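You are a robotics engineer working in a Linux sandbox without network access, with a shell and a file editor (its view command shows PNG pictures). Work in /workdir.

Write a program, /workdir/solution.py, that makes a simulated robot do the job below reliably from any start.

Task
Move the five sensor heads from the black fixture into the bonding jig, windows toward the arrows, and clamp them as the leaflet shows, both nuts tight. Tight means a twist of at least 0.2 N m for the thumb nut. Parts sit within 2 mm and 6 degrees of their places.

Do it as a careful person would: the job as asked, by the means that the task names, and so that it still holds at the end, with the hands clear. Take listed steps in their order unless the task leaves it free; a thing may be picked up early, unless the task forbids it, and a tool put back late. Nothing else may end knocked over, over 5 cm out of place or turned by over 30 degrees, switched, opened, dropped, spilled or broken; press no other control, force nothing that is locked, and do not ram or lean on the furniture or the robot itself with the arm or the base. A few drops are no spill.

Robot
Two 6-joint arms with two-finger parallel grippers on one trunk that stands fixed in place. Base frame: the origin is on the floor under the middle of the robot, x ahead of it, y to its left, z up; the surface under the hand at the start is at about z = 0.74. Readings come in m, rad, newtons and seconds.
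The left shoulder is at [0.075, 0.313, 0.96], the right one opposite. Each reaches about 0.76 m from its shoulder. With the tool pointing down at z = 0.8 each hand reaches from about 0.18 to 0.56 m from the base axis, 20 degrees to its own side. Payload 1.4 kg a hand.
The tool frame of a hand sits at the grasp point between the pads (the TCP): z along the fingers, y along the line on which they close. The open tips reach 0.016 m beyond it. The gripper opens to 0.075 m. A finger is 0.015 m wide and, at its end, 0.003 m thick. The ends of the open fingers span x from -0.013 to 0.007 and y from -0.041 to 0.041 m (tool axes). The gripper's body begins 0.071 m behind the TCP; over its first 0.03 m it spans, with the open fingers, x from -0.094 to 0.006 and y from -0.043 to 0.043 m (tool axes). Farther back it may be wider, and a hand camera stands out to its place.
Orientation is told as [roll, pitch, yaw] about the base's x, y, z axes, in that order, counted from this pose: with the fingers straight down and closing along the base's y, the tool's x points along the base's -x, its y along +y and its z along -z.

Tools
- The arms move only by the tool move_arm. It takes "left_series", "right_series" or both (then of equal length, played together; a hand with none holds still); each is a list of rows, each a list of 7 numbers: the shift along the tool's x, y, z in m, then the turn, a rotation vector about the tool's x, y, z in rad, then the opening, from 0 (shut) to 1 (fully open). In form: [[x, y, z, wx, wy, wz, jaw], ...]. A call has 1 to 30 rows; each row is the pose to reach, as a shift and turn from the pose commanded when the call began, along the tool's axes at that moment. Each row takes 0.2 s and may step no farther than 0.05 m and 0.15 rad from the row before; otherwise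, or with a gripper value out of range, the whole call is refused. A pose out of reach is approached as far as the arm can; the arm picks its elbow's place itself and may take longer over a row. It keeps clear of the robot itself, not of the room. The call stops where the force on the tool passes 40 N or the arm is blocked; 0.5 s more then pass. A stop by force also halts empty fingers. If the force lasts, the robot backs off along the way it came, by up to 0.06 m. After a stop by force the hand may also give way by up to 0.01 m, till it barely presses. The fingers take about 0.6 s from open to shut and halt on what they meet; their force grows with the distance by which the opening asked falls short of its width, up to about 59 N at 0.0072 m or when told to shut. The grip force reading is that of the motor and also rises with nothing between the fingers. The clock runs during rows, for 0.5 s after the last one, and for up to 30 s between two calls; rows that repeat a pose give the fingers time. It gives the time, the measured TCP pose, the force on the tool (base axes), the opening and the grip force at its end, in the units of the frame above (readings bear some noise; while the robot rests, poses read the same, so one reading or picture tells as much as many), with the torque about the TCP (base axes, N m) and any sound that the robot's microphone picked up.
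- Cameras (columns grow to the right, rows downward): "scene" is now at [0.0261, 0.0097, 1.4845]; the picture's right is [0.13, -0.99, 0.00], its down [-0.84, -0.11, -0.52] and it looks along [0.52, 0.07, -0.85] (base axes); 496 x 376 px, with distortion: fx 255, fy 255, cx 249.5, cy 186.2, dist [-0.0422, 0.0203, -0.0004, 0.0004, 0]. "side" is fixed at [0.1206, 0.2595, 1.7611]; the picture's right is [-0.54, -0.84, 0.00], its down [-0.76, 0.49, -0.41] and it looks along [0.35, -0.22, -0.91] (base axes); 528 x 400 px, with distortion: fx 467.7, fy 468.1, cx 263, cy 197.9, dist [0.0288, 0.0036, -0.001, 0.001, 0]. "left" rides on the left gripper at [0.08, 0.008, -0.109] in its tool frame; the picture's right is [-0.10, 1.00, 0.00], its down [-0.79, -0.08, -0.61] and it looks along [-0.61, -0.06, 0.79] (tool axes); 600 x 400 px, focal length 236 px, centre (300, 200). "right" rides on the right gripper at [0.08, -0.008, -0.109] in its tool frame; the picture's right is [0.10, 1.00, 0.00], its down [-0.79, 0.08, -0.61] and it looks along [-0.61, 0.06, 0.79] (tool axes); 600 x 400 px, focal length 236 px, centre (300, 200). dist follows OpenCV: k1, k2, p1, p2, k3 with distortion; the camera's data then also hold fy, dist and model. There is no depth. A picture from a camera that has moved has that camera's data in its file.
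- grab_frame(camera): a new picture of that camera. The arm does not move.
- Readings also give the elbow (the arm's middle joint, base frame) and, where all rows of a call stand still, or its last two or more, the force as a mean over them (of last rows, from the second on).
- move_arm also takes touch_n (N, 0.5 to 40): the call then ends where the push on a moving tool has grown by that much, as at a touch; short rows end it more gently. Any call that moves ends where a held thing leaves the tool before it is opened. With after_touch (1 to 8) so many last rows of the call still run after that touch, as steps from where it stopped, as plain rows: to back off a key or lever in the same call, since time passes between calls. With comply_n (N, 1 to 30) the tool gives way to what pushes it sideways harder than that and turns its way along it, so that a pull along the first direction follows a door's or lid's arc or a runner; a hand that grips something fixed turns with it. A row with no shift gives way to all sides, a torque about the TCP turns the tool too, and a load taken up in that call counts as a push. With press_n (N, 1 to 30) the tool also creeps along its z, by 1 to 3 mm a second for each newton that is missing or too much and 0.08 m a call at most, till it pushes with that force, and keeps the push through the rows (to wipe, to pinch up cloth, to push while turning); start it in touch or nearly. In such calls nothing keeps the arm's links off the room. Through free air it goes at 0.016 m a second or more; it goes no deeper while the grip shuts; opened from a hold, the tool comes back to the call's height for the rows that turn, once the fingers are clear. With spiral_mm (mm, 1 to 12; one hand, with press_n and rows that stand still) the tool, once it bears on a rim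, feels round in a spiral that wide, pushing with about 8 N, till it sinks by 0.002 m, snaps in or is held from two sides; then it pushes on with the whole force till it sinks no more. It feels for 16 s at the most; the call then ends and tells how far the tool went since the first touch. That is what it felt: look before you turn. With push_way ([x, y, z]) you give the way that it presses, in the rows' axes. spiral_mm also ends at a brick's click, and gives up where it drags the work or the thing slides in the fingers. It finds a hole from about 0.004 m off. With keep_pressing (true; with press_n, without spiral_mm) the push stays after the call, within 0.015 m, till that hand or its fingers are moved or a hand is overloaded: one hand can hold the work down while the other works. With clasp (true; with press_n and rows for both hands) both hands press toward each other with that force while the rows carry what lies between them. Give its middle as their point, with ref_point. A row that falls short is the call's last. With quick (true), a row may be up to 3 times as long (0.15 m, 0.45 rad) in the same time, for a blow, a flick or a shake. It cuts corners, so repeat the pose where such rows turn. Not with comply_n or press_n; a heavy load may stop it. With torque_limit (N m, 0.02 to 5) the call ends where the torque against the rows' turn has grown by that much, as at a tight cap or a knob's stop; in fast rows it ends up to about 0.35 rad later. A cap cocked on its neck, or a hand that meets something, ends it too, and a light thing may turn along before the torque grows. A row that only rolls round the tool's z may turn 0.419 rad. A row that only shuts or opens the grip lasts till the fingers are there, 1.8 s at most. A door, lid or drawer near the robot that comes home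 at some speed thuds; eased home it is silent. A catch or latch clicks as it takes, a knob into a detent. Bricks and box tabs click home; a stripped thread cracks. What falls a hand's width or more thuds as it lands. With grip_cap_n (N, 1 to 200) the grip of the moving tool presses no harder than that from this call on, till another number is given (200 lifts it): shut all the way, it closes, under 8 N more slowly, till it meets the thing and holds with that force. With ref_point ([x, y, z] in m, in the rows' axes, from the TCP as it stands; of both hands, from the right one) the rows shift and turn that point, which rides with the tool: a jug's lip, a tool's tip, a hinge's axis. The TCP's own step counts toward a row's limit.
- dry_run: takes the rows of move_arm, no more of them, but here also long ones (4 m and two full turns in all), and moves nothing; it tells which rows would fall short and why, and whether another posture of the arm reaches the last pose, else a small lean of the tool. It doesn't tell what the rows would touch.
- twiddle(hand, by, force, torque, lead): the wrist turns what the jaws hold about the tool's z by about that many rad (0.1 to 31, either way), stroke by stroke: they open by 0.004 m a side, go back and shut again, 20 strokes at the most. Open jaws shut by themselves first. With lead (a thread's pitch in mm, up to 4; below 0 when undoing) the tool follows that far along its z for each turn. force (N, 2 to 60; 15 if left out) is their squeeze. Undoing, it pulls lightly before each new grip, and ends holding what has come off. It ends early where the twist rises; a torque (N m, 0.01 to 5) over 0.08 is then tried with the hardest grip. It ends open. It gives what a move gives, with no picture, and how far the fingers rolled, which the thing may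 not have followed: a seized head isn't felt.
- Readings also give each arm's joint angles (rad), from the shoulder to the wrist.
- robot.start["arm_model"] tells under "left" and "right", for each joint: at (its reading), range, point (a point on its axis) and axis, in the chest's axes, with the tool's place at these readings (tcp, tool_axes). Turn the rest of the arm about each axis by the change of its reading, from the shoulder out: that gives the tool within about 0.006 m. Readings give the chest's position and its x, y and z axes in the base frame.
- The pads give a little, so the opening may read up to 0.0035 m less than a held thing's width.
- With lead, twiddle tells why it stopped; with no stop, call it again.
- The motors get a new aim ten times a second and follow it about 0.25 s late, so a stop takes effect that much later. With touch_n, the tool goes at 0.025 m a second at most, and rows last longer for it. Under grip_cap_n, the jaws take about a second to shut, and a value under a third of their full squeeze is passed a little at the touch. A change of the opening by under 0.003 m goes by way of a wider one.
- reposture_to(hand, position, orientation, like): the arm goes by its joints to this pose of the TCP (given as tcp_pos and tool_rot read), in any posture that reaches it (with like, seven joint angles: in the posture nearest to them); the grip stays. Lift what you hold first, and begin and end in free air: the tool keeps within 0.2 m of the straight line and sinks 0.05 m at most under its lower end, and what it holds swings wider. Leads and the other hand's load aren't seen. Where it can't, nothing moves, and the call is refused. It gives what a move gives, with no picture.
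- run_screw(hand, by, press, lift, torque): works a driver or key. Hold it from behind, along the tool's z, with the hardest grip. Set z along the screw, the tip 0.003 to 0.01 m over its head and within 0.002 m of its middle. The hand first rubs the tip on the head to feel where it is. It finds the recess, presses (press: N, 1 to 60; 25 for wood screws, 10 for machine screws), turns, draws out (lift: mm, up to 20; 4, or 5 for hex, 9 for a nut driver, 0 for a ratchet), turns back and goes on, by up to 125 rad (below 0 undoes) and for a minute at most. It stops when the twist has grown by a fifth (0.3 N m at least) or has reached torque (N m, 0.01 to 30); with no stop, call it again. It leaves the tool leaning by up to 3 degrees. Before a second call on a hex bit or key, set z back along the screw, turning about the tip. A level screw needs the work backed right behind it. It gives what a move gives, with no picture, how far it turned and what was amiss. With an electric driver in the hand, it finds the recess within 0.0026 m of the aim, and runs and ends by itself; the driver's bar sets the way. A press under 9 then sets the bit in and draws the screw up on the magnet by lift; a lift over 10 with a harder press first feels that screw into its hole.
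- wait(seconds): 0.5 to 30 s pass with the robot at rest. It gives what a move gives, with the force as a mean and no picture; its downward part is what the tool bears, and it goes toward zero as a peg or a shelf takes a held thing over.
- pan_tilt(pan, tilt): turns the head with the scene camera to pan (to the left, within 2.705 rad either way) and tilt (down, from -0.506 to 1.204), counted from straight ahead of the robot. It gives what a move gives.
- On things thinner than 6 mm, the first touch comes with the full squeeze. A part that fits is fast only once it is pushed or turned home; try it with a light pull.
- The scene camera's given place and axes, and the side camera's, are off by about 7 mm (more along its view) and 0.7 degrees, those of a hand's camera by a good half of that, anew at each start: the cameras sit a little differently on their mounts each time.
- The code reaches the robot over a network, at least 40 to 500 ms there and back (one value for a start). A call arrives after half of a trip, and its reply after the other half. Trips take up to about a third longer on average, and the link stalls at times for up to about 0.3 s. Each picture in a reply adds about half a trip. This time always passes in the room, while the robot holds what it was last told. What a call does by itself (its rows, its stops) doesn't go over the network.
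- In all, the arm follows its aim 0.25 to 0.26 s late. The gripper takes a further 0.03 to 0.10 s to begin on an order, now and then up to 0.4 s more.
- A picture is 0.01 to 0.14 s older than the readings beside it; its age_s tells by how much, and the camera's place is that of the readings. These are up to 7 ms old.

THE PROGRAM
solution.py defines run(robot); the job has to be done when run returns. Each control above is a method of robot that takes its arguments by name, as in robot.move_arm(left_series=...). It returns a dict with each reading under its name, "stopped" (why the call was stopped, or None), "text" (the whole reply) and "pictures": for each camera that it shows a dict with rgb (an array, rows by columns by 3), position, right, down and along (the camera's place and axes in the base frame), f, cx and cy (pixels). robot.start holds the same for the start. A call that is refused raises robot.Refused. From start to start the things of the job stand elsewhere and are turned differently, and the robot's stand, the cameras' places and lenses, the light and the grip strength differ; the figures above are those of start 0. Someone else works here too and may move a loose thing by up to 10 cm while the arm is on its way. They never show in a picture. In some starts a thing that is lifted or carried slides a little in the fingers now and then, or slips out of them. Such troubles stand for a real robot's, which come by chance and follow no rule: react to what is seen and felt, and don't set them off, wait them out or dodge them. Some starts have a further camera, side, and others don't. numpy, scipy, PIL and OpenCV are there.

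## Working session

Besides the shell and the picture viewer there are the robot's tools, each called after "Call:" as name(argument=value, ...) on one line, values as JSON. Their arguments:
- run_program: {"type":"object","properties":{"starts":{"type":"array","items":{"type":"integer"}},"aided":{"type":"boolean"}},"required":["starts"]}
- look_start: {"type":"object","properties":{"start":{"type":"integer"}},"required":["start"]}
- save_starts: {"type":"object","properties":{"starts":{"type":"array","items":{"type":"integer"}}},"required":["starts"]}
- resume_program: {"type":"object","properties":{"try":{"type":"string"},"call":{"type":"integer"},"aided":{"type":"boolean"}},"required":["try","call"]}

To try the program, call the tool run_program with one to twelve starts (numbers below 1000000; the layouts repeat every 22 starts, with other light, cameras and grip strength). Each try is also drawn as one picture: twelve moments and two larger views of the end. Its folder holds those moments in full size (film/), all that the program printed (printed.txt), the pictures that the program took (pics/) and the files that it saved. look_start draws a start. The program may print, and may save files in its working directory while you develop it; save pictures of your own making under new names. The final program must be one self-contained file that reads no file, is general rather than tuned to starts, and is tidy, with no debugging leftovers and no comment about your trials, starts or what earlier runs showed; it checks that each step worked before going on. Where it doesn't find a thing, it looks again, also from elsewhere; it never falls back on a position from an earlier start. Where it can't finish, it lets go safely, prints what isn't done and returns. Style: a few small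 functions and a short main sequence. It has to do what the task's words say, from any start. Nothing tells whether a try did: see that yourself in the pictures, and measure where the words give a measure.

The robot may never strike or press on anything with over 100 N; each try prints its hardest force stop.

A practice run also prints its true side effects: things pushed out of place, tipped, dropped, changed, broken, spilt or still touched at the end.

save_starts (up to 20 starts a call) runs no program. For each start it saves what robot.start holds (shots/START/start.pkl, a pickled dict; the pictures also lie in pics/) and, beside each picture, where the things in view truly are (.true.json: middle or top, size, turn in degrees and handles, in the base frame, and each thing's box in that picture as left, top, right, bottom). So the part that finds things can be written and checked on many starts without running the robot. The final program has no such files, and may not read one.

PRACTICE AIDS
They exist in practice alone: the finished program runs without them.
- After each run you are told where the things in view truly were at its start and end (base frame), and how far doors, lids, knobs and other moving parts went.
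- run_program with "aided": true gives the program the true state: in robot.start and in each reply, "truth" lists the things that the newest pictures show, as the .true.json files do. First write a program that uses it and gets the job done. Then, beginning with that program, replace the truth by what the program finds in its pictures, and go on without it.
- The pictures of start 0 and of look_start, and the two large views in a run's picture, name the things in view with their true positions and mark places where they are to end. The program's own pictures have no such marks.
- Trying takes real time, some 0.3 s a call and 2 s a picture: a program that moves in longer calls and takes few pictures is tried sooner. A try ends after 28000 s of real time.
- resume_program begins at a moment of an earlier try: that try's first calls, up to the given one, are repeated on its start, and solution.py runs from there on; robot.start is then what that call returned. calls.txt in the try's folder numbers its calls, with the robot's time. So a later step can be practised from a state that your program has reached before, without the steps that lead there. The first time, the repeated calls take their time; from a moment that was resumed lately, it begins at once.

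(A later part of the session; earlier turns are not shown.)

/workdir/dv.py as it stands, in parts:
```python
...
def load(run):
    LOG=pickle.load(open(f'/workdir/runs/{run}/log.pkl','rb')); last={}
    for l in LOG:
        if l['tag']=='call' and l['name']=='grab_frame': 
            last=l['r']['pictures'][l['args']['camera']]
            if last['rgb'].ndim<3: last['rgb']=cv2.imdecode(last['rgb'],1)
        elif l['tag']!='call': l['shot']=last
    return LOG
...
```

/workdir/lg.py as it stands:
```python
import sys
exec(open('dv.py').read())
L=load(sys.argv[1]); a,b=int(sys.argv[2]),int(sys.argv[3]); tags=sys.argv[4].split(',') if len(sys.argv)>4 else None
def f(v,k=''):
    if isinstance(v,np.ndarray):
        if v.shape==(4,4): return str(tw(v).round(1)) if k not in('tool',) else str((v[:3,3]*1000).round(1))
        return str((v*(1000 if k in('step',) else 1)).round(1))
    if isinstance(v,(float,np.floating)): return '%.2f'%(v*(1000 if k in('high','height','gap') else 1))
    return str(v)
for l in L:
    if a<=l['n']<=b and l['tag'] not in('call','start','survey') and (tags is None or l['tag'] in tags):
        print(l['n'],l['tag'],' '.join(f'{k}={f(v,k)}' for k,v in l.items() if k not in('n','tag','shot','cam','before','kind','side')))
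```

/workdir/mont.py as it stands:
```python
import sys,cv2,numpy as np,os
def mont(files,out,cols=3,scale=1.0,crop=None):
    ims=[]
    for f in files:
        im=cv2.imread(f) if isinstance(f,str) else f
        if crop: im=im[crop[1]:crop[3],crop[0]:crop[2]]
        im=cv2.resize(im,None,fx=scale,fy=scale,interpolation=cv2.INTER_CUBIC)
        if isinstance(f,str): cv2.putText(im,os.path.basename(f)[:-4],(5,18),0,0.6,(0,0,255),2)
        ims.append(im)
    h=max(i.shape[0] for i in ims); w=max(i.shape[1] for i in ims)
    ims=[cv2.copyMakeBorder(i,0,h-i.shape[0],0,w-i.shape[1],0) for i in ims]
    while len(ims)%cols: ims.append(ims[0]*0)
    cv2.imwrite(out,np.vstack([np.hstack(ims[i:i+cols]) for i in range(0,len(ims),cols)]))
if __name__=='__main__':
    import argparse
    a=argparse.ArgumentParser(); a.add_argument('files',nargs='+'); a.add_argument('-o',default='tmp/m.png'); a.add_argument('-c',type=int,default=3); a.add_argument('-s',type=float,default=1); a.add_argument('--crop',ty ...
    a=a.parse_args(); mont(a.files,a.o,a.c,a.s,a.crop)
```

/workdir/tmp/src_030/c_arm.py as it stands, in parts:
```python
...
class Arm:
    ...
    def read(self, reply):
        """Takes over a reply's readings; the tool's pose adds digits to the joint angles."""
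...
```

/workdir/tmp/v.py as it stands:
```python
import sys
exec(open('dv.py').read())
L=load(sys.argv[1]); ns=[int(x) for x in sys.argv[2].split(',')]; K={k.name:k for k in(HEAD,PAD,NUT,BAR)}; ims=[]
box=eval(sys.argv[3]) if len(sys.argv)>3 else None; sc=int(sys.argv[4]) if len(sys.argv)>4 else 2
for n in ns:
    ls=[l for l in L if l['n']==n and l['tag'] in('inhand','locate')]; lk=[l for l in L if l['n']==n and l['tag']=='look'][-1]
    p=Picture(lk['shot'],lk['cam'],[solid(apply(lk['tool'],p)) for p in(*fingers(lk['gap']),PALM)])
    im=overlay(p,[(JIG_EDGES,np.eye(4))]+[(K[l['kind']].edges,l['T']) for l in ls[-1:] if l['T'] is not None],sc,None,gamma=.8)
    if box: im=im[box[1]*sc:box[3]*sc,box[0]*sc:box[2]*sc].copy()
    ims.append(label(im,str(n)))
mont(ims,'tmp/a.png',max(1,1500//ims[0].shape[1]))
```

```bash
cd /workdir && cat dv.py | head -60; python3 lg.py 036_start52 0 130 plan,early,line,depth,shut,held,trouble,locate | cut -c1-220
```

```text
import sys,pickle,time,glob,os; sys.path.insert(0,'/workdir')
from mont import mont
for f in sorted(glob.glob('/workdir/src/*.py')): exec(compile(open(f).read(),f,'exec'))
np.set_printoptions(precision=2,suppress=True,linewidth=200)
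def camT(pic):
    R=np.array([pic['right'],pic['down'],pic['along']]).T
    u,_,v=np.linalg.svd(R); T=np.eye(4); T[:3,:3]=u@v; T[:3,3]=pic['position']; return T
def tw(T): return twist(T)/spread(1,1)
def overlay(pic,items,s=3,box=None,margin=MM,gamma=1):
    im=cv2.resize((255*(pic.rgb[...,::-1]/255)**gamma).astype(np.uint8),None,fx=s,fy=s,interpolation=cv2.INTER_CUBIC)
    allp=[]
    for (E,T),col in zip(items,itertools.cycle([(0,0,255),(0,255,0),(255,0,255),(0,255,255)])):
        X=pic.showing(E,T,margin)[:,:3] if E.shape[1]>3 else E
        if len(X)==0: continue
        px=pic.project(apply(T,X))[0]; allp.append(px)
        for p in (px+.5)*s-.5:
            if np.abs(p).max()<9000: cv2.circle(im,(int(p[0]*16),int(p[1]*16)),14,col,-1,cv2.LINE_AA,4)
    if box:
        c=(allp[-1].min(0)+allp[-1].max(0))/2*s if allp else np.array([300,200])*s
        im=cv2.getRectSubPix(im,(box[0]*s,box[1]*s),(float(round(c[0]))+.5,float(round(c[1]))+.5))
    return im
def label(im,t): cv2.putText(im,t,(5,18),0,.55,(0,0,255),2); return im

def load(run):
    LOG=pickle.load(open(f'/workdir/runs/{run}/log.pkl','rb')); last={}
    for l in LOG:
        if l['tag']=='call' and l['name']=='grab_frame': 
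            last=l['r']['pictures'][l['args']['camera']]
            if last['rgb'].ndim<3: last['rgb']=cv2.imdecode(last['rgb'],1)
        elif l['tag']!='call': l['shot']=last
    return LOG
def crop(rgb,c,w,h,s,gamma=1):
    im=cv2.getRectSubPix(np.ascontiguousarray(rgb[...,::-1]).astype(np.uint8),(w,h),(float(round(c[0]))-.5,float(round(c[1]))-.5))
    return (255*(cv2.resize(im,None,fx=s,fy=s,interpolation=cv2.INTER_CUBIC)/255.)**gamma).astype(np.uint8)

def note(*a,**k): pass
38 locate T=[ 82.  133.6 -12.1   0.   -0.   87.2] share=0.91
38 early what=clamp bar at=[ 82.  133.6 -12.    0.    0.   87.2] now=12.22 later=12.22
38 plan what=clamp bar at=[ 82.  133.6 -12.    0.    0.   87.2] arm=left grip=y0 l25 r16 a-36 to=[-190.   40.  -12.    0.    0.  -70.] cost=12.22
41 locate T=[ 83.  134.1 -12.4   0.    0.  -92.9] share=0.85
41 line off=2.04 step=[ 0.   0.   0.   3.9 13.  15.9] height=14.99
44 locate T=[ 83.4 133.1 -12.1  -0.    0.  -92.9] share=0.82
44 line off=0.70 step=[ 0.  -0.   0.   2.8  1.7  0.3] height=15.17
51 locate T=[ 83.3 134.4 -13.    0.    0.  -93.2] share=0.90
51 depth high=4.87 miss=[ 1.5 -6.   2.9  1.6 -0.3 -0.2]
53 locate T=[ 84.9 132.7 -11.7  -0.   -0.  -93.3] share=0.85
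53 line off=0.87 step=[ 0.  -0.   0.   4.1  2.5  5.4] height=18.63
60 locate T=[ 84.9 132.7 -13.1   0.    0.  -93.9] share=0.90
60 depth high=3.25 miss=[ 0.6 -5.4  1.6  2.1 -0.6  0.3]
62 locate T=[ 84.8 132.9 -11.5   0.    0.  -93.9] share=0.83
62 line off=1.39 step=[ 0.  -0.   0.   7.6  3.8 13.8] height=14.35
65 locate T=[ 85.4 133.1 -11.9  -0.   -0.  -93.9] share=0.89
65 line off=0.62 step=[ 0.  -0.   0.   1.8  1.6  0.7] height=14.73
72 locate T=[ 84.9 134.2 -13.    0.    0.  -93.8] share=0.85
72 depth high=2.96 miss=[ 0.6 -5.4  1.2  2.1 -0.4 -0.5]
74 locate T=[ 86.6 132.3 -11.7  -0.   -0.  -94.2] share=0.88
74 line off=1.76 step=[ 0.  -0.   0.   8.   2.9  4.2] height=16.30
77 locate T=[ 86.2 133.7 -12.1   0.    0.  -94.1] share=0.89
77 line off=0.77 step=[ 0.   0.   0.   0.4  3.5 -2.3] height=15.78
84 locate T=[ 85.7 133.6 -12.9   0.    0.  -94.3] share=0.87
84 depth high=1.82 miss=[-0.2 -4.8  0.4  2.3 -0.6 -0.6]
85 shut gap=9.00 force=0.10
85 trouble why=the fingers did not shut on the clamp bar
92 locate T=[ 92.6 132.9 -12.1   0.   -0.   82.6] share=0.99
92 early what=clamp bar at=[ 92.6 132.9 -12.    0.    0.   82.6] now=19.53 later=19.53
92 plan what=clamp bar at=[ 92.6 132.9 -12.    0.    0.   82.6] arm=right grip=y0 l50 r-24 a-54 to=[-190.   40.  -12.    0.    0.   70.] cost=19.53
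97 locate T=[ 93.4 132.2 -12.1   0.   -0.   82.4] share=0.91
97 line off=1.54 step=[ 0.  -0.   0.  14.3  1.7 -5.3] height=15.68
100 locate T=[ 93.6 132.6 -12.2   0.   -0.   82.6] share=0.93
100 line off=0.70 step=[ 0.   0.   0.  -4.2 -4.2 -4.1] height=13.69
102 locate T=[ 94.3 132.7 -11.9   0.   -0.   82.2] share=0.87
102 depth high=0.08 miss=[-0.6  0.3  0.6  0.1 -0.2 -0.3]
103 shut gap=8.80 force=0.30
103 trouble why=the fingers did not shut on the clamp bar
109 locate T=[ 99.  133.  -12.   -0.   -0.   82.3] share=1.00
109 early what=clamp bar at=[ 99.  133.  -12.    0.    0.   82.3] now=20.82 later=20.82
109 plan what=clamp bar at=[ 99.  133.  -12.    0.    0.   82.3] arm=right grip=y0 l50 r-24 a-54 to=[-190.   40.  -12.    0.    0.   70.] cost=20.82
114 locate T=[100.1 131.8 -11.9   0.   -0.   82.2] share=0.92
115 line off=2.04 step=[ 0.  -0.   0.   6.5 13.1  1.5] height=22.06
118 locate T=[ 99.9 132.8 -12.1   0.   -0.   82.3] share=0.93
118 line off=0.98 step=[ 0.   0.   0.  -4.  -5.7  2.5] height=19.00
120 locate T=[100.  131.8 -12.    0.   -0.   82.1] share=0.91
120 depth high=0.07 miss=[ 0.6  0.1 -0.7 -0.3 -0.6  0.1]
121 shut gap=9.60 force=0.50
121 trouble why=the fingers did not shut on the clamp bar
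127 locate T=[104.3 132.7 -12.   -0.   -0.   84.3] share=1.00
127 early what=clamp bar at=[104.3 132.7 -12.    0.    0.   84.3] now=30.00 later=30.00
```

```bash
cd /workdir && python3 lg.py 036_start60 230 490 plan,early,line,depth,shut,held,trouble,gauge,contact,seated | cut -c1-200 | head -120
```

```text
230 line off=2.30 step=[ 0.   0.   0.  -4.7  8.4 -5.6] height=13.23
233 line off=0.89 step=[ 0.   0.   0.  -4.6 -0.2  0. ] height=13.06
235 gauge high=7.06 miss=[ 1.6 -1.4  7.2 -1.2 -0.7 -0.3]
235 trouble why=the sensor head does not come to rest on the jig
240 trouble why=the left arm stopped: stopped in row 3 (left hand): the held thing left the tool; the comm
248 seated what=sensor head miss=[-0.1  0.3 -0.5] turn=0.08 tilt=1.70
254 plan what=sensor head at=[-158.4   41.9  -12.     0.     0.   -43.6] arm=right grip=y0 l20 r0 a0 to=[  0.  -36.    3.8   0.    0.    0. ] cost=0.39
261 line off=16.74 step=[-39.5   0.    0.  -19.9   5.7  28.5] height=12.88
264 line off=8.75 step=[  0.   -0.    0.   21.3  21.4 -59.1] height=13.29
267 line off=8.25 step=[-19.3  -0.    0.   28.  -11.2  28.6] height=12.83
270 line off=7.28 step=[-15.7  -0.    0.   14.    0.8 -12.4] height=13.54
273 line off=7.33 step=[ 0.  -0.   0.  30.5 10.3 15.6] height=12.57
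276 line off=6.33 step=[-17.9  -0.    0.   15.6 -13.2  -4.4] height=14.19
279 line off=4.00 step=[ 0.   0.   0.  12.5 14.9  2. ] height=12.60
282 line off=5.84 step=[-17.8  -0.    0.   12.9 -12.9  -2.6] height=13.31
285 line off=5.00 step=[-7.7 -0.   0.  15.2 -0.7 -4.5] height=12.56
292 depth high=6.17 miss=[ -8.6 -13.5   8.2   5.9  -0.9  -0.2]
294 line off=14.41 step=[-21.6  -0.    0.   36.1   1.4 -58.9] height=19.56
297 line off=4.67 step=[ 0.   0.   0.  16.2 25.6 53.7] height=18.84
300 line off=5.41 step=[-18.3  -0.    0.   17.8 -25.5   2.5] height=19.27
303 line off=4.98 step=[-13.2   0.    0.   -1.2   0.8 -17.4] height=19.00
306 line off=5.02 step=[-10.3   0.    0.   13.4   1.1  14.8] height=19.44
309 line off=6.24 step=[-13.8   0.    0.    4.    6.2 -10.1] height=19.53
312 line off=6.79 step=[-14.5  -0.    0.   16.6   0.5  10.1] height=19.62
315 line off=6.35 step=[-13.6   0.    0.   12.2   2.6  -0.3] height=19.74
318 line off=8.50 step=[-20.4   0.    0.   11.    2.6   1.3] height=19.84
320 trouble why=the right hand does not come to its aim
324 seated what=sensor head miss=[-0.2  0.5 -0.6] turn=0.43 tilt=2.36
330 plan what=sensor head at=[-160.    40.4  -12.     0.     0.   -41. ] arm=right grip=y0 l20 r0 a0 to=[  0.  -36.    3.8   0.    0.    0. ] cost=0.38
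336 line off=16.20 step=[-37.9   0.    0.  -22.1   8.2  13. ] height=13.14
339 line off=6.66 step=[-15.7  -0.    0.    5.7  -0.2 -40. ] height=10.74
342 line off=8.55 step=[-18.2  -0.    0.   17.    4.    6.3] height=11.07
345 line off=8.80 step=[-24.3  -0.    0.    6.3  -3.  -10.2] height=11.14
348 line off=6.42 step=[-15.9  -0.    0.   10.5  -0.3   6.5] height=11.23
351 line off=6.49 step=[-16.4   0.    0.    6.3   0.4  -7.8] height=12.37
354 line off=7.88 step=[-19.1   0.    0.   10.5   2.5  11.3] height=12.46
357 line off=9.56 step=[-24.4   0.    0.   -4.7   4.2 -21.4] height=12.45
360 line off=6.65 step=[-15.6   0.    0.   11.2   2.8  19.4] height=11.85
362 trouble why=the right hand does not come to its aim
366 seated what=sensor head miss=[-0.1  0.7 -0.6] turn=1.17 tilt=2.49
372 plan what=sensor head at=[-161.7   38.2  -12.     0.     0.   -37.6] arm=right grip=y0 l20 r0 a0 to=[  0.  -36.    3.8   0.    0.    0. ] cost=0.35
378 line off=16.09 step=[-39.3   0.    0.  -15.8   7.6  28.1] height=11.49
381 line off=10.10 step=[-21.7   0.    0.  -18.5   7.1   4.5] height=7.94
384 line off=7.73 step=[-19.1   0.    0.    7.2   1.8  -4.5] height=8.68
387 line off=8.83 step=[-20.9   0.    0.    6.7   5.8   6.7] height=9.47
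390 line off=8.72 step=[-22.7   0.    0.    2.3   1.9  -5.9] height=10.30
393 line off=6.37 step=[-12.7  -0.    0.   15.3   2.7   9.6] height=10.83
396 line off=7.30 step=[-17.9  -0.    0.   10.2  -0.4  -8.1] height=11.20
399 line off=6.05 step=[-15.7  -0.    0.    7.9  -1.7  -0.3] height=10.86
402 line off=9.68 step=[-16.1  -0.    0.   30.5   0.6   9.7] height=11.75
404 trouble why=the right hand does not come to its aim
408 seated what=sensor head miss=[-0.1  0.2 -0.5] turn=0.03 tilt=1.87
414 plan what=sensor head at=[-161.7   38.1  -12.     0.     0.   -37.4] arm=right grip=y0 l20 r0 a0 to=[  0.  -36.    3.8   0.    0.    0. ] cost=0.35
420 line off=16.16 step=[-35.3   0.    0.  -24.8  11.4  30.1] height=13.32
423 line off=7.39 step=[-19.4   0.    0.    5.5   0.5   2. ] height=11.13
426 line off=8.50 step=[-21.2  -0.    0.   12.2  -0.1   1.9] height=11.41
429 line off=8.16 step=[-20.5   0.    0.    8.1   0.6 -10.9] height=11.71
432 line off=7.84 step=[-21.1   0.    0.    2.3  -0.1  -2.1] height=9.49
435 line off=10.15 step=[-23.7  -0.    0.   17.1   2.7   9.9] height=12.25
438 line off=8.00 step=[-20.5   0.    0.    4.7   2.   -0.4] height=11.03
441 line off=7.75 step=[-19.5   0.    0.    2.4   3.2  -8.3] height=12.51
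444 line off=6.40 step=[-15.3   0.    0.    6.4   2.8   0.8] height=12.94
446 trouble why=the right hand does not come to its aim
450 seated what=sensor head miss=[-0.1  0.2 -0.6] turn=-1.15 tilt=2.00
456 plan what=sensor head at=[-162.3   37.5  -12.     0.     0.   -36.3] arm=right grip=y0 l20 r0 a0 to=[  0.  -36.    3.8   0.    0.    0. ] cost=0.34
462 line off=16.49 step=[-35.1   0.    0.  -29.2  11.   30.6] height=12.48
465 line off=8.87 step=[-24.7   0.    0.   -2.   -1.4 -33.4] height=11.78
468 line off=6.93 step=[-17.6   0.    0.   -3.4   3.5 -13.8] height=11.89
471 line off=8.36 step=[-22.7   0.    0.   -1.2   0.7   2.1] height=10.38
474 line off=6.64 step=[-16.6   0.    0.    7.    2.    9.3] height=10.82
477 line off=8.23 step=[-22.1   0.    0.    7.3  -1.1   3.3] height=10.85
480 line off=6.58 step=[-15.2  -0.    0.    9.1  -0.  -17.8] height=10.59
483 line off=6.42 step=[-16.2   0.    0.   -2.8   2.1 -36.2] height=10.51
486 line off=6.78 step=[-16.5   0.    0.    9.4   4.1  37.6] height=10.97
488 trouble why=the right hand does not come to its aim
```

```bash
cd /workdir && cat lq.py; python3 lq.py 036_start60 252 275 | cut -c1-200; python3 tmp/v.py 036_start60 261,273,292,318 '(100,0,500,300)' 2
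```

```text
import sys
exec(open('dv.py').read())
L=load(sys.argv[1]); a,b=int(sys.argv[2]),int(sys.argv[3])
for l in L:
    if a<=l['n']<=b and l['tag']=='call' and l['name']!='grab_frame':
        s=[k for k in l['args'] if k.endswith('_series')]; side=s[0][:-7] if s else l['args'].get('hand','left')
        r=l['r']; j=np.array(r[side+'_joint angles'])[[0,1,3,4,5,6]]
        print(l['n'],side[0],len(l['args'][s[0]]) if s else l['name'],(j*1000).round().astype(int),(np.array(r[side+'_tcp_pos'])*1000).round(1),np.array(r[side+'_force']).round(1),'gap %.1f'%(r[side+'_finger_gap']*1000),(r['stopped'] or '')[:70])
252 l 17 [   9  410 1677  990 1566  -49] [399.4 297.9 890.6] [-5.5  0.5 -0.5] gap 75.0 
253 l 16 [ 750  611 1625  796 1555  -16] [339.6  36.7 828.9] [ 0.6 -0.3  1.5] gap 75.0 
255 l 16 [-271  356 1693 1049 1567  -77] [371.5 389.1 906.1] [5.4 1.  0.1] gap 75.0 
256 l 16 [-1079   197  1693  1253  1578  -120] [186.2 549.3 958.7] [ 2.   1.3 -0.5] gap 75.0 
257 r 20 [ 208  461 1658  880 1758 1011] [ 439.8 -214.   874.7] [-4.7 -0.2 -0.1] gap 27.5 
258 r 19 [ 953  850 1449  852 1915 1702] [329.6  54.  771. ] [ 0.2 -0.2  1.5] gap 27.5 
260 r 5 [ 967  819 1485  827 1913 1700] [323.7  56.6 776. ] [ 3.5  4.4 -1.5] gap 27.5 
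261 r 4 [ 967  813 1485  827 1913 1700] [324.3  57.3 778.3] [ 4.1  4.  -2.4] gap 27.5 
262 r 3 [ 935  813 1485  768 1916 1726] [345.4  60.8 779.2] [ 1.2  2.6 -1.5] gap 27.5 
263 r 2 [ 939  813 1485  778 1916 1726] [342.6  59.4 778.8] [ 3.1  3.3 -0.6] gap 27.5 
265 r 2 [ 953  813 1489  777 1932 1670] [337.5  59.9 778.6] [ 3.2  3.5 -1. ] gap 27.5 
266 r 2 [ 953  813 1489  775 1936 1662] [338.   59.6 778.6] [ 2.9  2.7 -0.3] gap 27.5 
268 r 2 [ 948  813 1489  778 1918 1686] [337.8  59.6 778.2] [ 2.4  3.  -0.4] gap 27.5 
269 r 2 [ 946  813 1489  784 1923 1695] [338.3  58.1 778.1] [ 2.5  2.  -0.9] gap 27.5 
271 r 2 [ 937  813 1491  771 1923 1677] [342.6  57.3 778.3] [2.5 3.7 0.5] gap 27.5 
272 r 2 [ 939  813 1489  771 1923 1682] [342.4  57.6 778.3] [ 1.8  1.3 -1.7] gap 27.5 
274 r 2 [ 949  812 1489  782 1932 1691] [338.7  58.3 778.4] [ 1.1  0.3 -0.6] gap 27.5 
275 r 2 [ 949  812 1491  784 1937 1698] [339.2  57.6 778.6] [ 1.3  0.4 -1.4] gap 27.5 Traceback (most recent call last):
  File "/workdir/tmp/v.py", line 6, in <module>
    ls=[l for l in L if l['n']==n and l['tag'] in('inhand','locate')]; lk=[l for l in L if l['n']==n and l['tag']=='look'][-1]
                                                                          ~~~~~~~~~~~~~~~~~~~~~~~~~~~~~~~~~~~~~~~~~~~~~~~~^^^^
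IndexError: list index out of range
```

View /workdir/tmp/a.png

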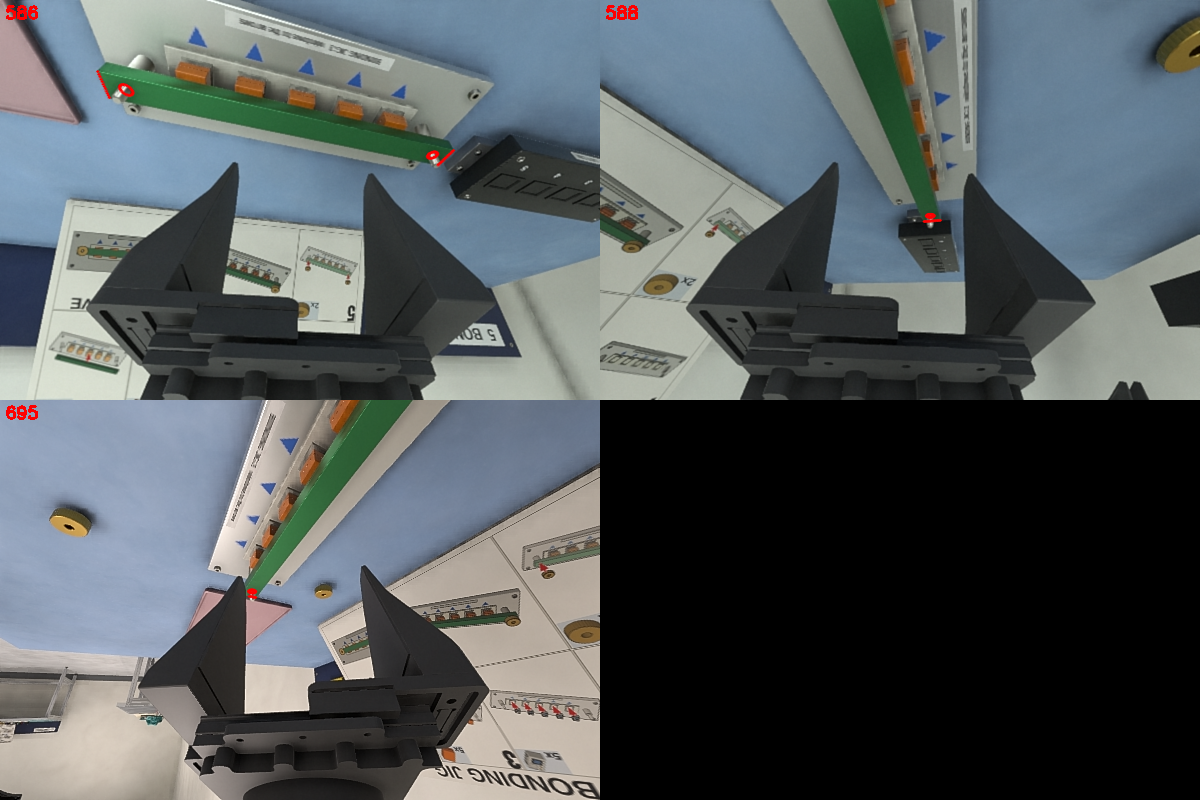

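```bash
cd /workdir && cat > tmp/st.py <<'E'
import sys
exec(open('dv.py').read())
for run in sys.argv[1:]:
    L=load(run)
    for l in L:
        if l['tag']=='call' and l['r'].get('stopped'):
            print(run,l['n'],l['r']['stopped'])
E
python3 tmp/st.py 036_start60 036_start52 036_start46 036_start62; python3 lq.py 036_start60 226 252 | cut -c1-160; python3 - <<'E'
exec(open('/workdir/dv.py').read())
L=load('036_start60')
for l in L:
    if l['tag']=='call' and l['n'] in (239,240,241,242): print(l['n'],l['name'],l['r']['text'][:1200],'\n')
E
```

```text
036_start60 150 stopped in row 2 (left hand): the held thing left the tool; the commanded pose is now the measured one
036_start60 191 stopped in row 2 (left hand): the held thing left the tool; the commanded pose is now the measured one
036_start60 240 stopped in row 3 (left hand): the held thing left the tool; the commanded pose is now the measured one
036_start52 230 stopped in row 2 (right hand): the held thing left the tool; the commanded pose is now the measured one
036_start52 453 stopped in row 4 (left hand): the force on the tool passed its limit at 40 N (the readings are from after the stop); the commanded pose is now the measured one
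036_start52 577 stopped in row 3 (right hand): the held thing left the tool; the commanded pose is now the measured one
036_start46 95 stopped in row 1 (left hand): the held thing left the tool; the commanded pose is now the measured one
036_start46 338 stopped in row 2 (left hand): the held thing left the tool; the commanded pose is now the measured one
036_start62 237 stopped in row 1 (left hand): the held thing left the tool; the commanded pose is now the measured one
036_start62 512 stopped in row 3 (left hand): the held thing left the tool; the commanded pose is now the measured one
226 l 8 [ 525  496 2224  -14 1269 -600] [366.3  92.4 760.1] [-0.8  0.1  0.1] gap 11.8 
227 l 8 [ 525  452 2224  -14 1269 -600] [374.1  88.1 775.6] [ 2.4 -1.2 -1.9] gap 11.8 
228 l 12 [ 665  681 1511  410 1723  250] [467.4  -0.8 842.8] [-5.2  4.4 -0.4] gap 11.8 
229 l 12 [ 702  997 1134  576 1876  593] [497.  -33.9 791.2] [-0.1  0.6  3.1] gap 11.8 
231 l 2 [ 700  997 1133  576 1868  602] [496.5 -35.5 791.7] [ 1.2  0.2 -0.9] gap 11.8 
232 l 2 [ 700  997 1133  576 1868  597] [496.7 -35.3 791.7] [ 0.1 -0.3  0.5] gap 11.8 
234 l 9 [ 700 1011 1133  574 1868  597] [495.2 -33.5 783.9] [-5.2  5.7  6.8] gap 11.8 
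236 l 12 [ 733  503 1789  333 1698  213] [403.9   6.4 844.7] [ 4.  -2.8 -0.7] gap 11.8 
237 l 12 [ 745  463 2243 -113 1555  -56] [342.1  39.4 771.8] [0.4 0.1 3.3] gap 11.8 
238 l 10 [ 745  499 2241 -113 1557  -56] [337.1  44.5 758.7] [-2.4  1.6  5. ] gap 11.8 
239 l 8 [ 745  497 2241 -113 1557  -56] [337.7  44.  759.5] [ 1.5  0.  -0.1] gap 12.3 
240 l 8 [ 745  497 2241 -113 1557  -56] [337.6  44.1 759.4] [ 1.1  0.3 -0.2] gap 12.6 stopped in row 3 (left hand): the held thing left the tool; the comman
241 l 18 [-133  176 1950  740 1569  -87] [386.5 347.3 898.8] [ 0.  -0.3 -3. ] gap 22.2 
242 l 18 [-1075   183  1700  1251  1578  -113] [186.9 547.  961. ] [-0.5 -1.8 -1.9] gap 22.2 
243 l reposture_to [-1075   190  1695  1251  1578   -96] [188.1 547.9 959.8] [-1.9 -3.8 -2.1] gap 22.2 
244 r 15 [-141  660 1326 1052 1614  279] [ 469.3 -353.1  881.2] [-7.6  1.3 -0.7] gap 75.0 
245 r 14 [ 485 1023  901 1068 1658  543] [493.7 -62.5 824. ] [0.5 1.4 1.7] gap 75.0 
247 r 17 [ 445  742 1438  641 1342 -586] [482.9 -83.2 823.2] [-0.5  0.4  2.7] gap 75.0 
249 r 15 [-405  384 1646  946 1536 -309] [ 391.2 -450.2  906.2] [ 3.5 -1.8  0.4] gap 75.0 
250 r 14 [-1072   222  1676  1239  1597   -84] [ 190.1 -555.9  955.7] [-0.3  1.  -0.7] gap 75.0 
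252 l 17 [   9  410 1677  990 1566  -49] [399.4 297.9 890.6] [-5.5  0.5 -0.5] gap 75.0 
239 move_arm time: 469.5
left_tcp_pos: [0.3377, 0.044, 0.7595]
left_tool_rot: [0.018, -0.516, -0.808]
left_force: [1.5, 0.0, -0.1]
left_mean force: [0.39, -0.51, 0.14]
left_wrist_torque: [0.02, 0.02, 0.01]
left_finger_gap: 0.0123
left_finger_force: 15.9
left_joint angles: [0.745, 0.497, 0.0, 2.241, -0.113, 1.557, -0.056]
left_elbow: [0.167, 0.2011, 1.1918]
right_tcp_pos: [0.1884, -0.556, 0.9591]
right_tool_rot: [-0.025, -0.011, -0.998]
right_force: [1.1, -1.4, 0.1]
right_mean force: [0.59, -1.07, -0.5]
right_wrist_torque: [-0.06, -0.01, 0.02]
right_finger_gap: 0.075
right_finger_force: 0.1
right_joint angles: [-1.08, 0.213, 0.0, 1.67, 1.246, 1.593, -0.082]
right_elbow: [0.096, -0.3669, 1.2182]
left joints allow a turn about the tool's z of: [2.094, -2.094]
chest position: [0.0001, 0.0, 0.9599]
chest axes: [[1.0, 0.0, 0.0], [0.0, 1.0, 0.0], [0.0, 0.0, 1.0]]
head pan, tilt: [-0.002, 1.0] 

240 move_arm time: 470.6
left_tcp_pos: [0.3376, 0.0441, 0.7594]
left_tool_rot: [0.018, -0.516, -0.808]
left_force: [1.1, 0.3, -0.2]
left_mean force: [0.19, -0.64, 0.09]
left_wrist_torque: [0.0, -0.02, -0.05]
left_finger_gap: 0.0126
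left_finger_force: 5.7
left_joint angles: [0.745, 0.497, 0.0, 2.241, -0.113, 1.557, -0.056]
left_elbow: [0.167, 0.2011, 1.1918]
right_tcp_pos: [0.1886, -0.5563, 0.959]
right_tool_rot: [-0.025, -0.011, -0.998]
right_force: [-0.5, -0.9, -0.2]
right_mean force: [0.42, -0.66, -0.09]
right_wrist_torque: [-0.05, -0.01, -0.04]
right_finger_gap: 0.075
right_finger_force: 0.1
right_joint angles: [-1.08, 0.213, 0.0, 1.67, 1.244, 1.593, -0.082]
right_elbow: [0.096, -0.3669, 1.2182]
left joints allow a turn about the tool's z of: [2.094, -2.094]
chest position: [0.0001, 0.0, 0.9599]
chest axes: [[1.0, 0.0, 0.0], [0.0, 1.0, 0.0], [0.0, 0.0, 1.0]]
head pan, tilt: [-0.002, 1.0]
stopped in row 3 (left hand): the held thing left the tool; the commanded pose is now the measured one 

241 move_arm time: 474.8
left_tcp_pos: [0.3865, 0.3473, 0.8988]
left_tool_rot: [0.023, -0.276, 0.042]
left_force: [0.0, -0.3, -3.0]
left_wrist_torque: [-0.03, -0.07, 0.0]
left_finger_gap: 0.0222
left_finger_force: 0.0
left_joint angles: [-0.133, 0.176, 0.0, 1.95, 0.74, 1.569, -0.087]
left_elbow: [0.126, 0.3089, 1.2201]
right_tcp_pos: [0.1886, -0.5563, 0.959]
right_tool_rot: [-0.025, -0.011, -0.998]
right_force: [0.7, 0.2, -0.2]
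right_wrist_torque: [-0.01, 0.0, -0.01]
right_finger_gap: 0.075
right_finger_force: 0.0
right_joint angles: [-1.08, 0.213, 0.0, 1.67, 1.244, 1.593, -0.082]
right_elbow: [0.096, -0.3669, 1.2182]
left joints allow a turn about the tool's z of: [1.92, -2.269]
chest position: [0.0001, 0.0, 0.9599]
chest axes: [[1.0, 0.0, 0.0], [0.0, 1.0, 0.0], [0.0, 0.0, 1.0]]
head pan, tilt: [-0.002, 1.0] 

242 move_arm time: 479.0
left_tcp_pos: [0.1869, 0.547, 0.961]
left_tool_rot: [0.009, -0.005, 0.96]
left_force: [-0.5, -1.8, -1.9]
left_mean force: [-0.68, -2.29, -1.62]
left_wrist_torque: [0.07, -0.01, 0.01]
left_finger_gap: 0.0222
left_finger_force: 0.1
left_joint angles: [-1.075, 0.183, 0.0, 1.7, 1.251, 1.578, -0.113]
left_elbow: [0.0919, 0.36, 1.2202]
right_tcp_pos: [0.1886, -0.5563, 0.959]
right_tool_rot: [-0.025, -0.011, -0.998]
right_force: [0.1, -0.3, -0.1]
right_mean force: [-0.14, 0.09, -0.16]
right_wrist_torque: [-0.01, 0.01, 0.02]
right_finger_gap: 0.075
right_finger_force: 0.1
right_joint angles: [-1.08, 0.213, 0.0, 1.67, 1.244, 1.593, -0.082]
right_elbow: [0.096, -0.3669, 1.2182]
left joints allow a turn about the tool's z of: [1.92, -2.269]
chest position: [0.0001, 0.0, 0.9599]
chest axes: [[1.0, 0.0, 0.0], [0.0, 1.0, 0.0], [0.0, 0.0, 1.0]]
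head pan, tilt: [-0.002, 1.0] 
```

```bash
cd /workdir && cat > tmp/gs.py <<'E'
import pickle,glob,re,collections,numpy as np
res=collections.defaultdict(list)
for f in sorted(glob.glob('runs/0[23][0-9]_*/log.pkl')):
    if int(f[5:8])<26: continue
    try: L=pickle.load(open(f,'rb'))
    except Exception as e: continue
    plan=None;high=None
    for l in L:
        if l['tag']=='plan': plan=l
        elif l['tag']=='depth': high=l['high']*1000
        elif l['tag']=='shut' and plan:
            y,le,r,a=[int(x[1:]) for x in plan['grip'].split()]
            w={'sensor head':21 if y%180 else 13,'pressure pad':26 if y%180 else 18,'clamp bar':18,'thumb nut':24.6}[plan['what']]
            ok=-2.5<l['gap']*1000-w<1
            res[plan['what'],abs(r)].append((ok,f[5:16],l['n'],le,round(high,1),round(l['gap']*1000-w,1)))
for k in sorted(res):
    v=res[k]; print(k,sum(x[0] for x in v),'/',len(v))
    if k[1]>8: print('    ',[(x[0],)+x[1:] for x in v])
    else: print('    bad',[x[1:] for x in v if not x[0]])
E
python3 tmp/gs.py; python3 tmp/v.py 036_start52 44,51,84,100,102,120 '(150,60,450,260)' 2
```

```text
('clamp bar', 0) 28 / 29
    bad [('036_start64', 716, 25, np.float64(-4.7), 6.6)]
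('clamp bar', 8) 10 / 10
    bad []
('clamp bar', 16) 9 / 10
     [(True, '029_start0/', 542, 20, np.float64(-1.0), -0.7), (True, '029_start1/', 565, 35, np.float64(0.2), -0.1), (True, '029_start12', 568, 45, np.float64(-0.7), -0.1), (True, '030_start23', 73, 35, np.float64(-1.2), -0.1), (True, '030_start30', 59, 30, np.float64(1.4), -0.4), (True, '030_start33', 68, 45, np.float64(-0.6), -0.5), (True, '030_start34', 55, 50, np.float64(-0.3), -0.3), (True, '030_start41', 44, 30, np.float64(-0.5), -0.6), (True, '036_start44', 48, 20, np.float64(0.3), -0.1), (False, '036_start52', 85, 25, np.float64(1.8), -9.0)]
('clamp bar', 24) 0 / 2
     [(False, '036_start52', 103, 50, np.float64(0.1), -9.2), (False, '036_start52', 121, 50, np.float64(0.1), -8.4)]
('pressure pad', 0) 153 / 153
    bad []
('pressure pad', 8) 12 / 12
    bad []
('sensor head', 0) 163 / 176
    bad [('029_start0/', 216, 20, np.float64(-0.6), 5.5), ('030_start31', 100, 20, np.float64(-2.3), 6.3), ('030_start34', 164, 20, np.float64(-2.0), 6.5), ('030_start36', 123, 20, np.float64(-2.4), 6.5), ('030_start37', 87, 30, np.float64(-2.3), 6.5), ('030_start43', 204, 20, np.float64(-2.2), 6.4), ('030_start43', 350, 15, np.float64(-2.4), 6.4), ('030_start43', 404, 15, np.float64(-1.7), 6.4), ('036_start51', 128, 35, np.float64(-1.2), 6.5), ('036_start51', 257, 25, np.float64(-0.7), 6.5), ('036_start51', 340, 20, np.float64(-0.7), 6.5), ('036_start61', 200, 20, np.float64(-1.0), 6.2), ('036_start61', 241, 20, np.float64(-1.2), 6.2)]
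('sensor head', 8) 26 / 26
    bad []
('sensor head', 16) 1 / 1
     [(True, '030_start25', 78, 50, np.float64(-2.4), -0.7)]
('thumb nut', 0) 58 / 58
    bad []
('thumb nut', 8) 1 / 1
    bad []
```

View /workdir/tmp/a.png

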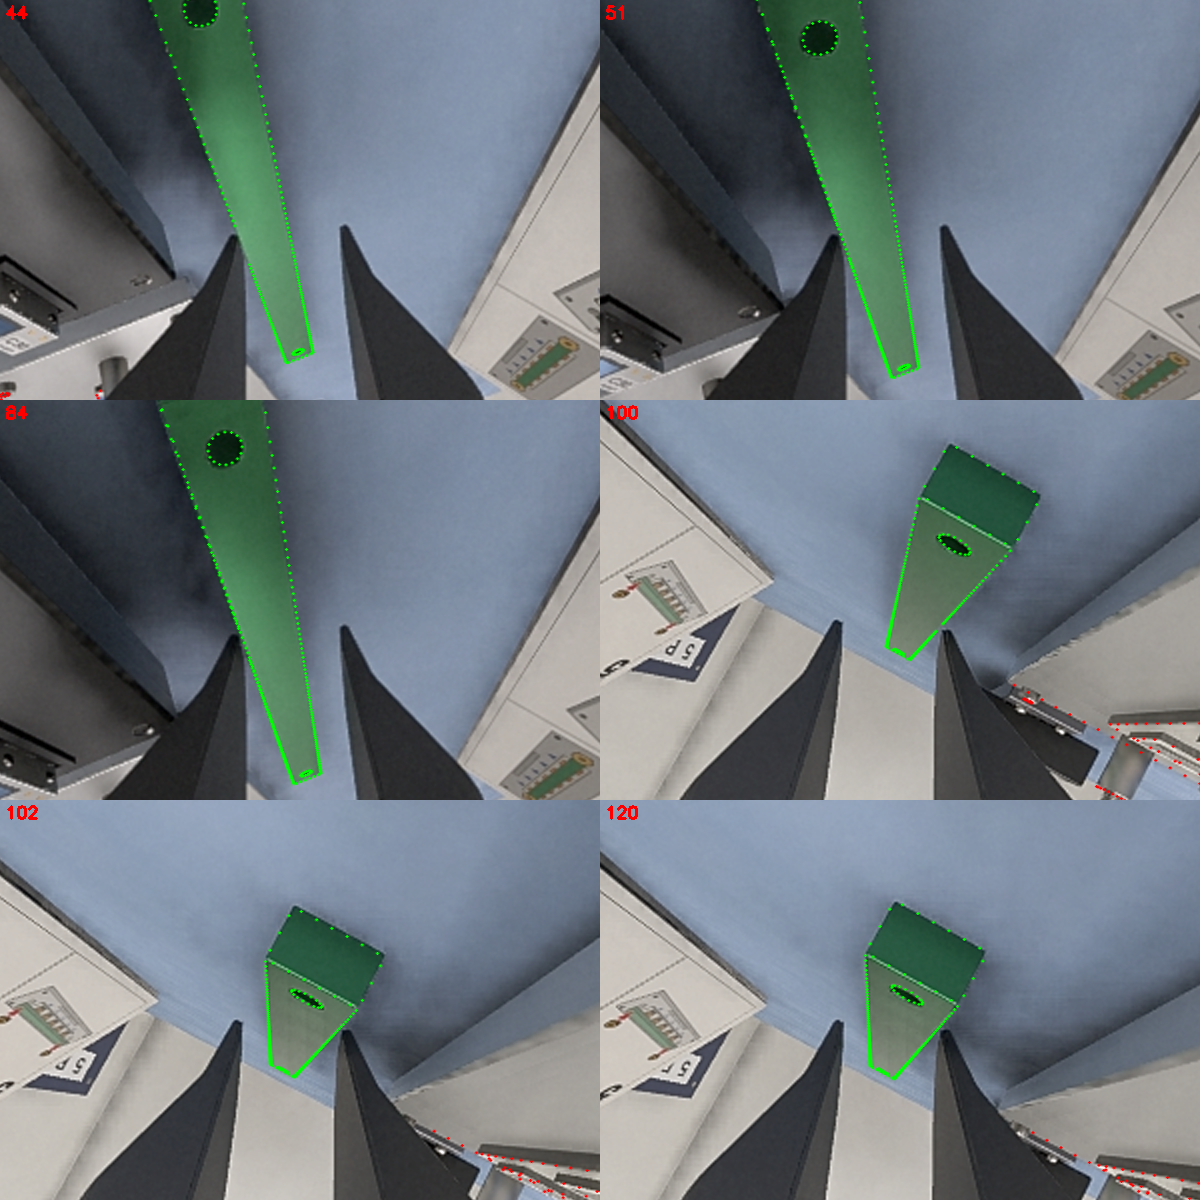

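```bash
cd /workdir && python3 lq.py 036_start52 39 86 | cut -c1-160; python3 lg.py 036_start52 39 86 look; cat tt.py | head -30; python3 tt.py 036_start52 39 90 82 133 40 | head -30
```

```text
39 l 12 [  185  1161   632  1018  1220 -1190] [625.2 174.6 834.1] [-2.8  0.2  0.8] gap 32.6 
40 l 11 [  157  1271   663   902  1145 -1428] [638.1 179.3 773. ] [ 2.  -0.5  2.4] gap 32.6 
42 l 2 [  159  1274   656   906  1136 -1442] [638.5 177.  773.7] [ 2.6 -1.1  0.6] gap 32.6 
43 l 2 [  159  1274   656   906  1134 -1442] [638.4 176.6 773.8] [ 3.1 -0.8 -0.4] gap 32.6 
45 l 6 [  157  1295   646   908  1134 -1442] [636.7 177.2 764.7] [-9.  1.  4.] gap 32.4 
46 l 3 [  157  1290   660   899  1134 -1442] [636.4 177.2 764.3] [-3.3  0.9  4.2] gap 32.6 
47 l 3 [  157  1297   648   901  1134 -1442] [637.4 177.2 763.4] [-7.2  2.   3.3] gap 32.4 
48 l 3 [  157  1292   658   895  1134 -1442] [637.  177.4 763.2] [-4.2  0.3  3.6] gap 32.4 
49 l 3 [  157  1295   654   897  1134 -1442] [637.4 177.8 763. ] [-5.7  1.5  4.6] gap 32.4 
50 l 3 [  157  1292   663   888  1134 -1442] [637.5 177.8 762.4] [-3.2  0.4  5.3] gap 32.4 
52 l 6 [  159  1271   651   902  1134 -1442] [641.2 176.1 777.6] [ 4.5 -0.6 -1.5] gap 32.6 
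54 l 8 [  157  1286   665   894  1134 -1442] [636.5 177.4 763.9] [0.  0.7 2.3] gap 32.6 
55 l 3 [  157  1295   658   890  1134 -1442] [637.8 177.2 762.3] [-3.7  0.8  2.9] gap 32.4 
56 l 3 [  157  1293   660   888  1134 -1442] [637.9 177.3 762.1] [-3.4  1.   5.6] gap 32.4 
57 l 3 [  157  1302   646   895  1134 -1442] [638.8 177.5 761.8] [-9.5  0.4  5.3] gap 32.4 
58 l 3 [  157  1297   656   890  1134 -1442] [638.4 177.9 761.6] [-5.9  0.1  4.3] gap 32.4 
59 l 3 [  159  1306   644   890  1136 -1442] [639.6 176.7 760.4] [-10.4   1.5   4.5] gap 32.4 
61 l 7 [  157  1274   660   894  1134 -1442] [640.7 176.4 773.5] [10.2 -0.5 -2.2] gap 32.6 
63 l 2 [  157  1276   656   902  1133 -1456] [639.3 176.6 773. ] [ 6.  -0.9 -0.1] gap 32.6 
64 l 2 [  157  1276   658   897  1131 -1456] [640.5 176.3 773.4] [ 5.9 -0.8  0.3] gap 32.6 
66 l 6 [  157  1293   656   899  1133 -1456] [637.2 177.4 763.3] [-1.5  0.   1.6] gap 32.6 
67 l 3 [  157  1300   648   897  1133 -1456] [638.4 177.1 762.4] [-5.7  0.1  2.5] gap 32.4 
68 l 3 [  157  1299   653   890  1133 -1456] [638.8 176.9 761.5] [-4.9  0.5  2.5] gap 32.4 
69 l 3 [  155  1297   660   881  1133 -1456] [639.2 177.4 760.8] [-1.3  0.8  2.7] gap 32.6 
70 l 3 [  157  1302   653   885  1133 -1456] [639.6 177.1 760.5] [-6.4  0.9  4.5] gap 32.4 
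71 l 3 [  155  1299   658   881  1133 -1456] [639.5 177.5 760.4] [-3.1  0.1  5. ] gap 32.4 
73 l 7 [  157  1278   648   892  1133 -1456] [643.5 175.6 775.2] [ 4.6 -0.7 -2.7] gap 32.6 
75 l 2 [  155  1278   649   902  1127 -1463] [640.8 176.3 774.1] [0.6 0.3 0.7] gap 32.6 
76 l 2 [  157  1274   660   894  1133 -1463] [641.6 177.  774.2] [ 3.6 -1.1 -0.3] gap 32.6 
78 l 6 [  157  1302   648   894  1134 -1463] [639.3 177.7 761.5] [-6.6  1.3  2.4] gap 32.4 
79 l 3 [  157  1299   658   883  1134 -1463] [639.7 177.3 760.6] [-3.7  0.5  3.5] gap 32.6 
80 l 3 [  157  1304   653   881  1134 -1463] [640.4 177.3 759.7] [-4.8  0.7  3.9] gap 32.4 
81 l 3 [  157  1299   663   874  1134 -1463] [640.1 177.2 759.6] [-1.7  0.5  4.3] gap 32.4 
82 l 3 [  155  1304   654   880  1134 -1463] [640.6 177.8 759.4] [-5.2 -0.1  4.2] gap 32.4 
83 l 3 [  157  1302   658   876  1133 -1463] [640.4 177.5 759.3] [-3.1  0.5  4.9] gap 32.4 
85 l 8 [  157  1290   660   887  1133 -1463] [640.3 176.9 765.3] [ 3.2 -0.6  0.3] gap 9.0 
86 l 16 [ -141   777  1169   873  1395 -1018] [564.3 380.1 875.2] [8.6 1.5 0.1] gap 9.0 
41 look tool=[ 86.9 174.3  25.6] gap=32.60 fixed=False share=0.85 count=29
44 look tool=[ 87.2 171.4  26.2] gap=32.60 fixed=False share=0.78 count=31
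51 look tool=[ 86.6 173.   15. ] gap=32.40 fixed=False share=0.95 count=18
53 look tool=[ 90. 171.  30.] gap=32.60 fixed=False share=0.78 count=36
60 look tool=[ 88.6 171.5  13.3] gap=32.40 fixed=False share=1.00 count=19
62 look tool=[ 89.4 171.5  25.9] gap=32.60 fixed=False share=0.80 count=32
65 look tool=[ 89.3 171.4  25.9] gap=32.60 fixed=False share=0.76 count=28
72 look tool=[ 88.6 172.8  13.1] gap=32.40 fixed=False share=0.94 count=17
74 look tool=[ 92.3 170.6  27.7] gap=32.60 fixed=False share=0.78 count=31
77 look tool=[ 90.4 172.3  26.8] gap=32.60 fixed=False share=0.73 count=27
84 look tool=[ 89.4 172.6  12. ] gap=32.40 fixed=False share=0.94 count=15
import pickle,sys,numpy as np
# true places near a point: RUN a b x y [radius]
L=pickle.load(open(f'/workdir/runs/{sys.argv[1]}/log.pkl','rb')); a,b=int(sys.argv[2]),int(sys.argv[3]); c=np.array([float(x) for x in sys.argv[4:6]])/1000; r=float(sys.argv[6])/1000 if len(sys.argv)>6 else .02; old=None
for l in L:
    if l['tag']=='call' and a<=l['n']<=b and l['r'].get('truth'):
        s=' '.join('%s(%.0f,%.0f,%.0f t%s y%.0f)'%(t['name'].split()[-1],*np.array(t['centre'])*1000,t.get('tilt'),t['yaw']) for t in l['r']['truth'] if np.hypot(*(t['centre'][:2]-c))<r)
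        if s!=old: print(l['n'],s)
        old=s
39 
```

```bash
cd /workdir && cat tmp/far.py | head -30; ls runs/036_start52/ | head -30; cat > tmp/q1.py <<'E'
exec(open('tmp/far.py').read().split('#----')[0].split('if __name__')[0])
E
python3 - <<'E'
exec(open('/workdir/dv.py').read())
L=load('036_start52')
for t in L[0]['r']['truth']: print({k:v for k,v in t.items() if k!='box'})
E
```

```text
exec(open('dv.py').read())
def state(run,n):
    class U(pickle.Unpickler):
        def persistent_load(s,p):
            a,b=p.split(':')
            return None if a=='robot' else globals()[b] if a=='class' else {k.name:k for k in (HEAD,PAD,BAR,NUT)}[b]
    return U(open(f'/workdir/runs/{run}/state_{n}.pkl','rb')).load()[0]
if __name__=='__main__' and sys.argv[0].endswith('far.py'):
    b=state('030_start30',573); th=Thing(PAD,flat(.163,-.064,TABLE,np.pi),False); b.loose=[t for t in b.loose if t.pose[0,3]<.1]
    solids=b.solids(th); arm=b.arms[1]; print(arm.root[:3,3])
    res=[]
    for yaw,lean,roll,along,hi in itertools.product((0,90),range(30,80,5),range(-40,41,8),(0,-5,-9),(0,3)):
        g=Grip(PAD,yaw*DEG,lean*DEG,roll*DEG,along*MM,hi*MM)
        for T in PAD.alike(th.pose):
            r=arm.room(T@g.take)
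            if r.min()>.0: res.append((round(r.min(),3),yaw,lean,roll,along,hi,r.argmin(),round(clearance(arm,g,T,g.take,solids)*1000,1)))
    res.sort(reverse=True)
    for r in [r for r in res if r[-1]>0][:15]: print(*r)
    print(len(res),res[:5])
calls.txt
film
film.png
log.pkl
pics
printed.txt
solution.py
state_169.pkl
state_194.pkl
state_230.pkl
state_327.pkl
state_422.pkl
state_453.pkl
state_481.pkl
state_511.pkl
state_545.pkl
state_577.pkl
state_580.pkl
{'name': 'sensor head', 'centre': [0.57, 0.363, 0.779], 'size': [0.021, 0.013, 0.01], 'yaw': -90.0, 'tilt': 0, 'foot_top_z': [0.774, 0.784]}
{'name': 'pressure pad', 'centre': [0.454, 0.044, 0.745], 'size': [0.026, 0.018, 0.011], 'yaw': 177.0, 'tilt': 0, 'foot_top_z': [0.74, 0.751]}
{'name': 'sensor head', 'centre': [0.57, 0.324, 0.779], 'size': [0.021, 0.013, 0.01], 'yaw': -90.0, 'tilt': 0, 'foot_top_z': [0.774, 0.784]}
{'name': 'pressure pad', 'centre': [0.45, -0.073, 0.745], 'size': [0.026, 0.018, 0.011], 'yaw': 167.0, 'tilt': 0, 'foot_top_z': [0.74, 0.751]}
{'name': 'sensor head', 'centre': [0.57, 0.285, 0.779], 'size': [0.021, 0.013, 0.01], 'yaw': -90.0, 'tilt': 0, 'foot_top_z': [0.774, 0.784]}
{'name': 'pressure pad', 'centre': [0.707, -0.119, 0.745], 'size': [0.026, 0.018, 0.011], 'yaw': 0.0, 'tilt': 0, 'foot_top_z': [0.74, 0.751]}
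{'name': 'sensor head', 'centre': [0.57, 0.246, 0.779], 'size': [0.021, 0.013, 0.01], 'yaw': -90.0, 'tilt': 0, 'foot_top_z': [0.774, 0.784]}
{'name': 'pressure pad', 'centre': [0.374, -0.405, 0.745], 'size': [0.026, 0.018, 0.011], 'yaw': 7.0, 'tilt': 0, 'foot_top_z': [0.74, 0.751]}
{'name': 'sensor head', 'centre': [0.57, 0.207, 0.779], 'size': [0.021, 0.013, 0.01], 'yaw': -90.0, 'tilt': 0, 'foot_top_z': [0.774, 0.784]}
{'name': 'pressure pad', 'centre': [0.388, -0.151, 0.745], 'size': [0.026, 0.018, 0.011], 'yaw': 178.0, 'tilt': 0, 'foot_top_z': [0.74, 0.751]}
{'name': 'clamp bar', 'centre': [0.632, 0.133, 0.745], 'size': [0.24, 0.018, 0.011], 'yaw': -93.0, 'tilt': 0, 'foot_top_z': [0.74, 0.751]}
{'name': 'thumb nut', 'centre': [0.506, -0.301, 0.751], 'size': [0.025, 0.025, 0.014], 'yaw': 40.0, 'tilt': 0, 'foot_top_z': [0.744, 0.758]}
{'name': 'thumb nut', 'centre': [0.711, -0.218, 0.747], 'size': [0.025, 0.025, 0.014], 'yaw': -130.0, 'tilt': 0, 'foot_top_z': [0.74, 0.754]}
{'name': 'kitting tray', 'centre': [0.554, -0.278, 0.744], 'size': [0.25, 0.14, 0.008], 'yaw': -93.0, 'tilt': 0, 'foot_top_z': [0.74, 0.748]}
```

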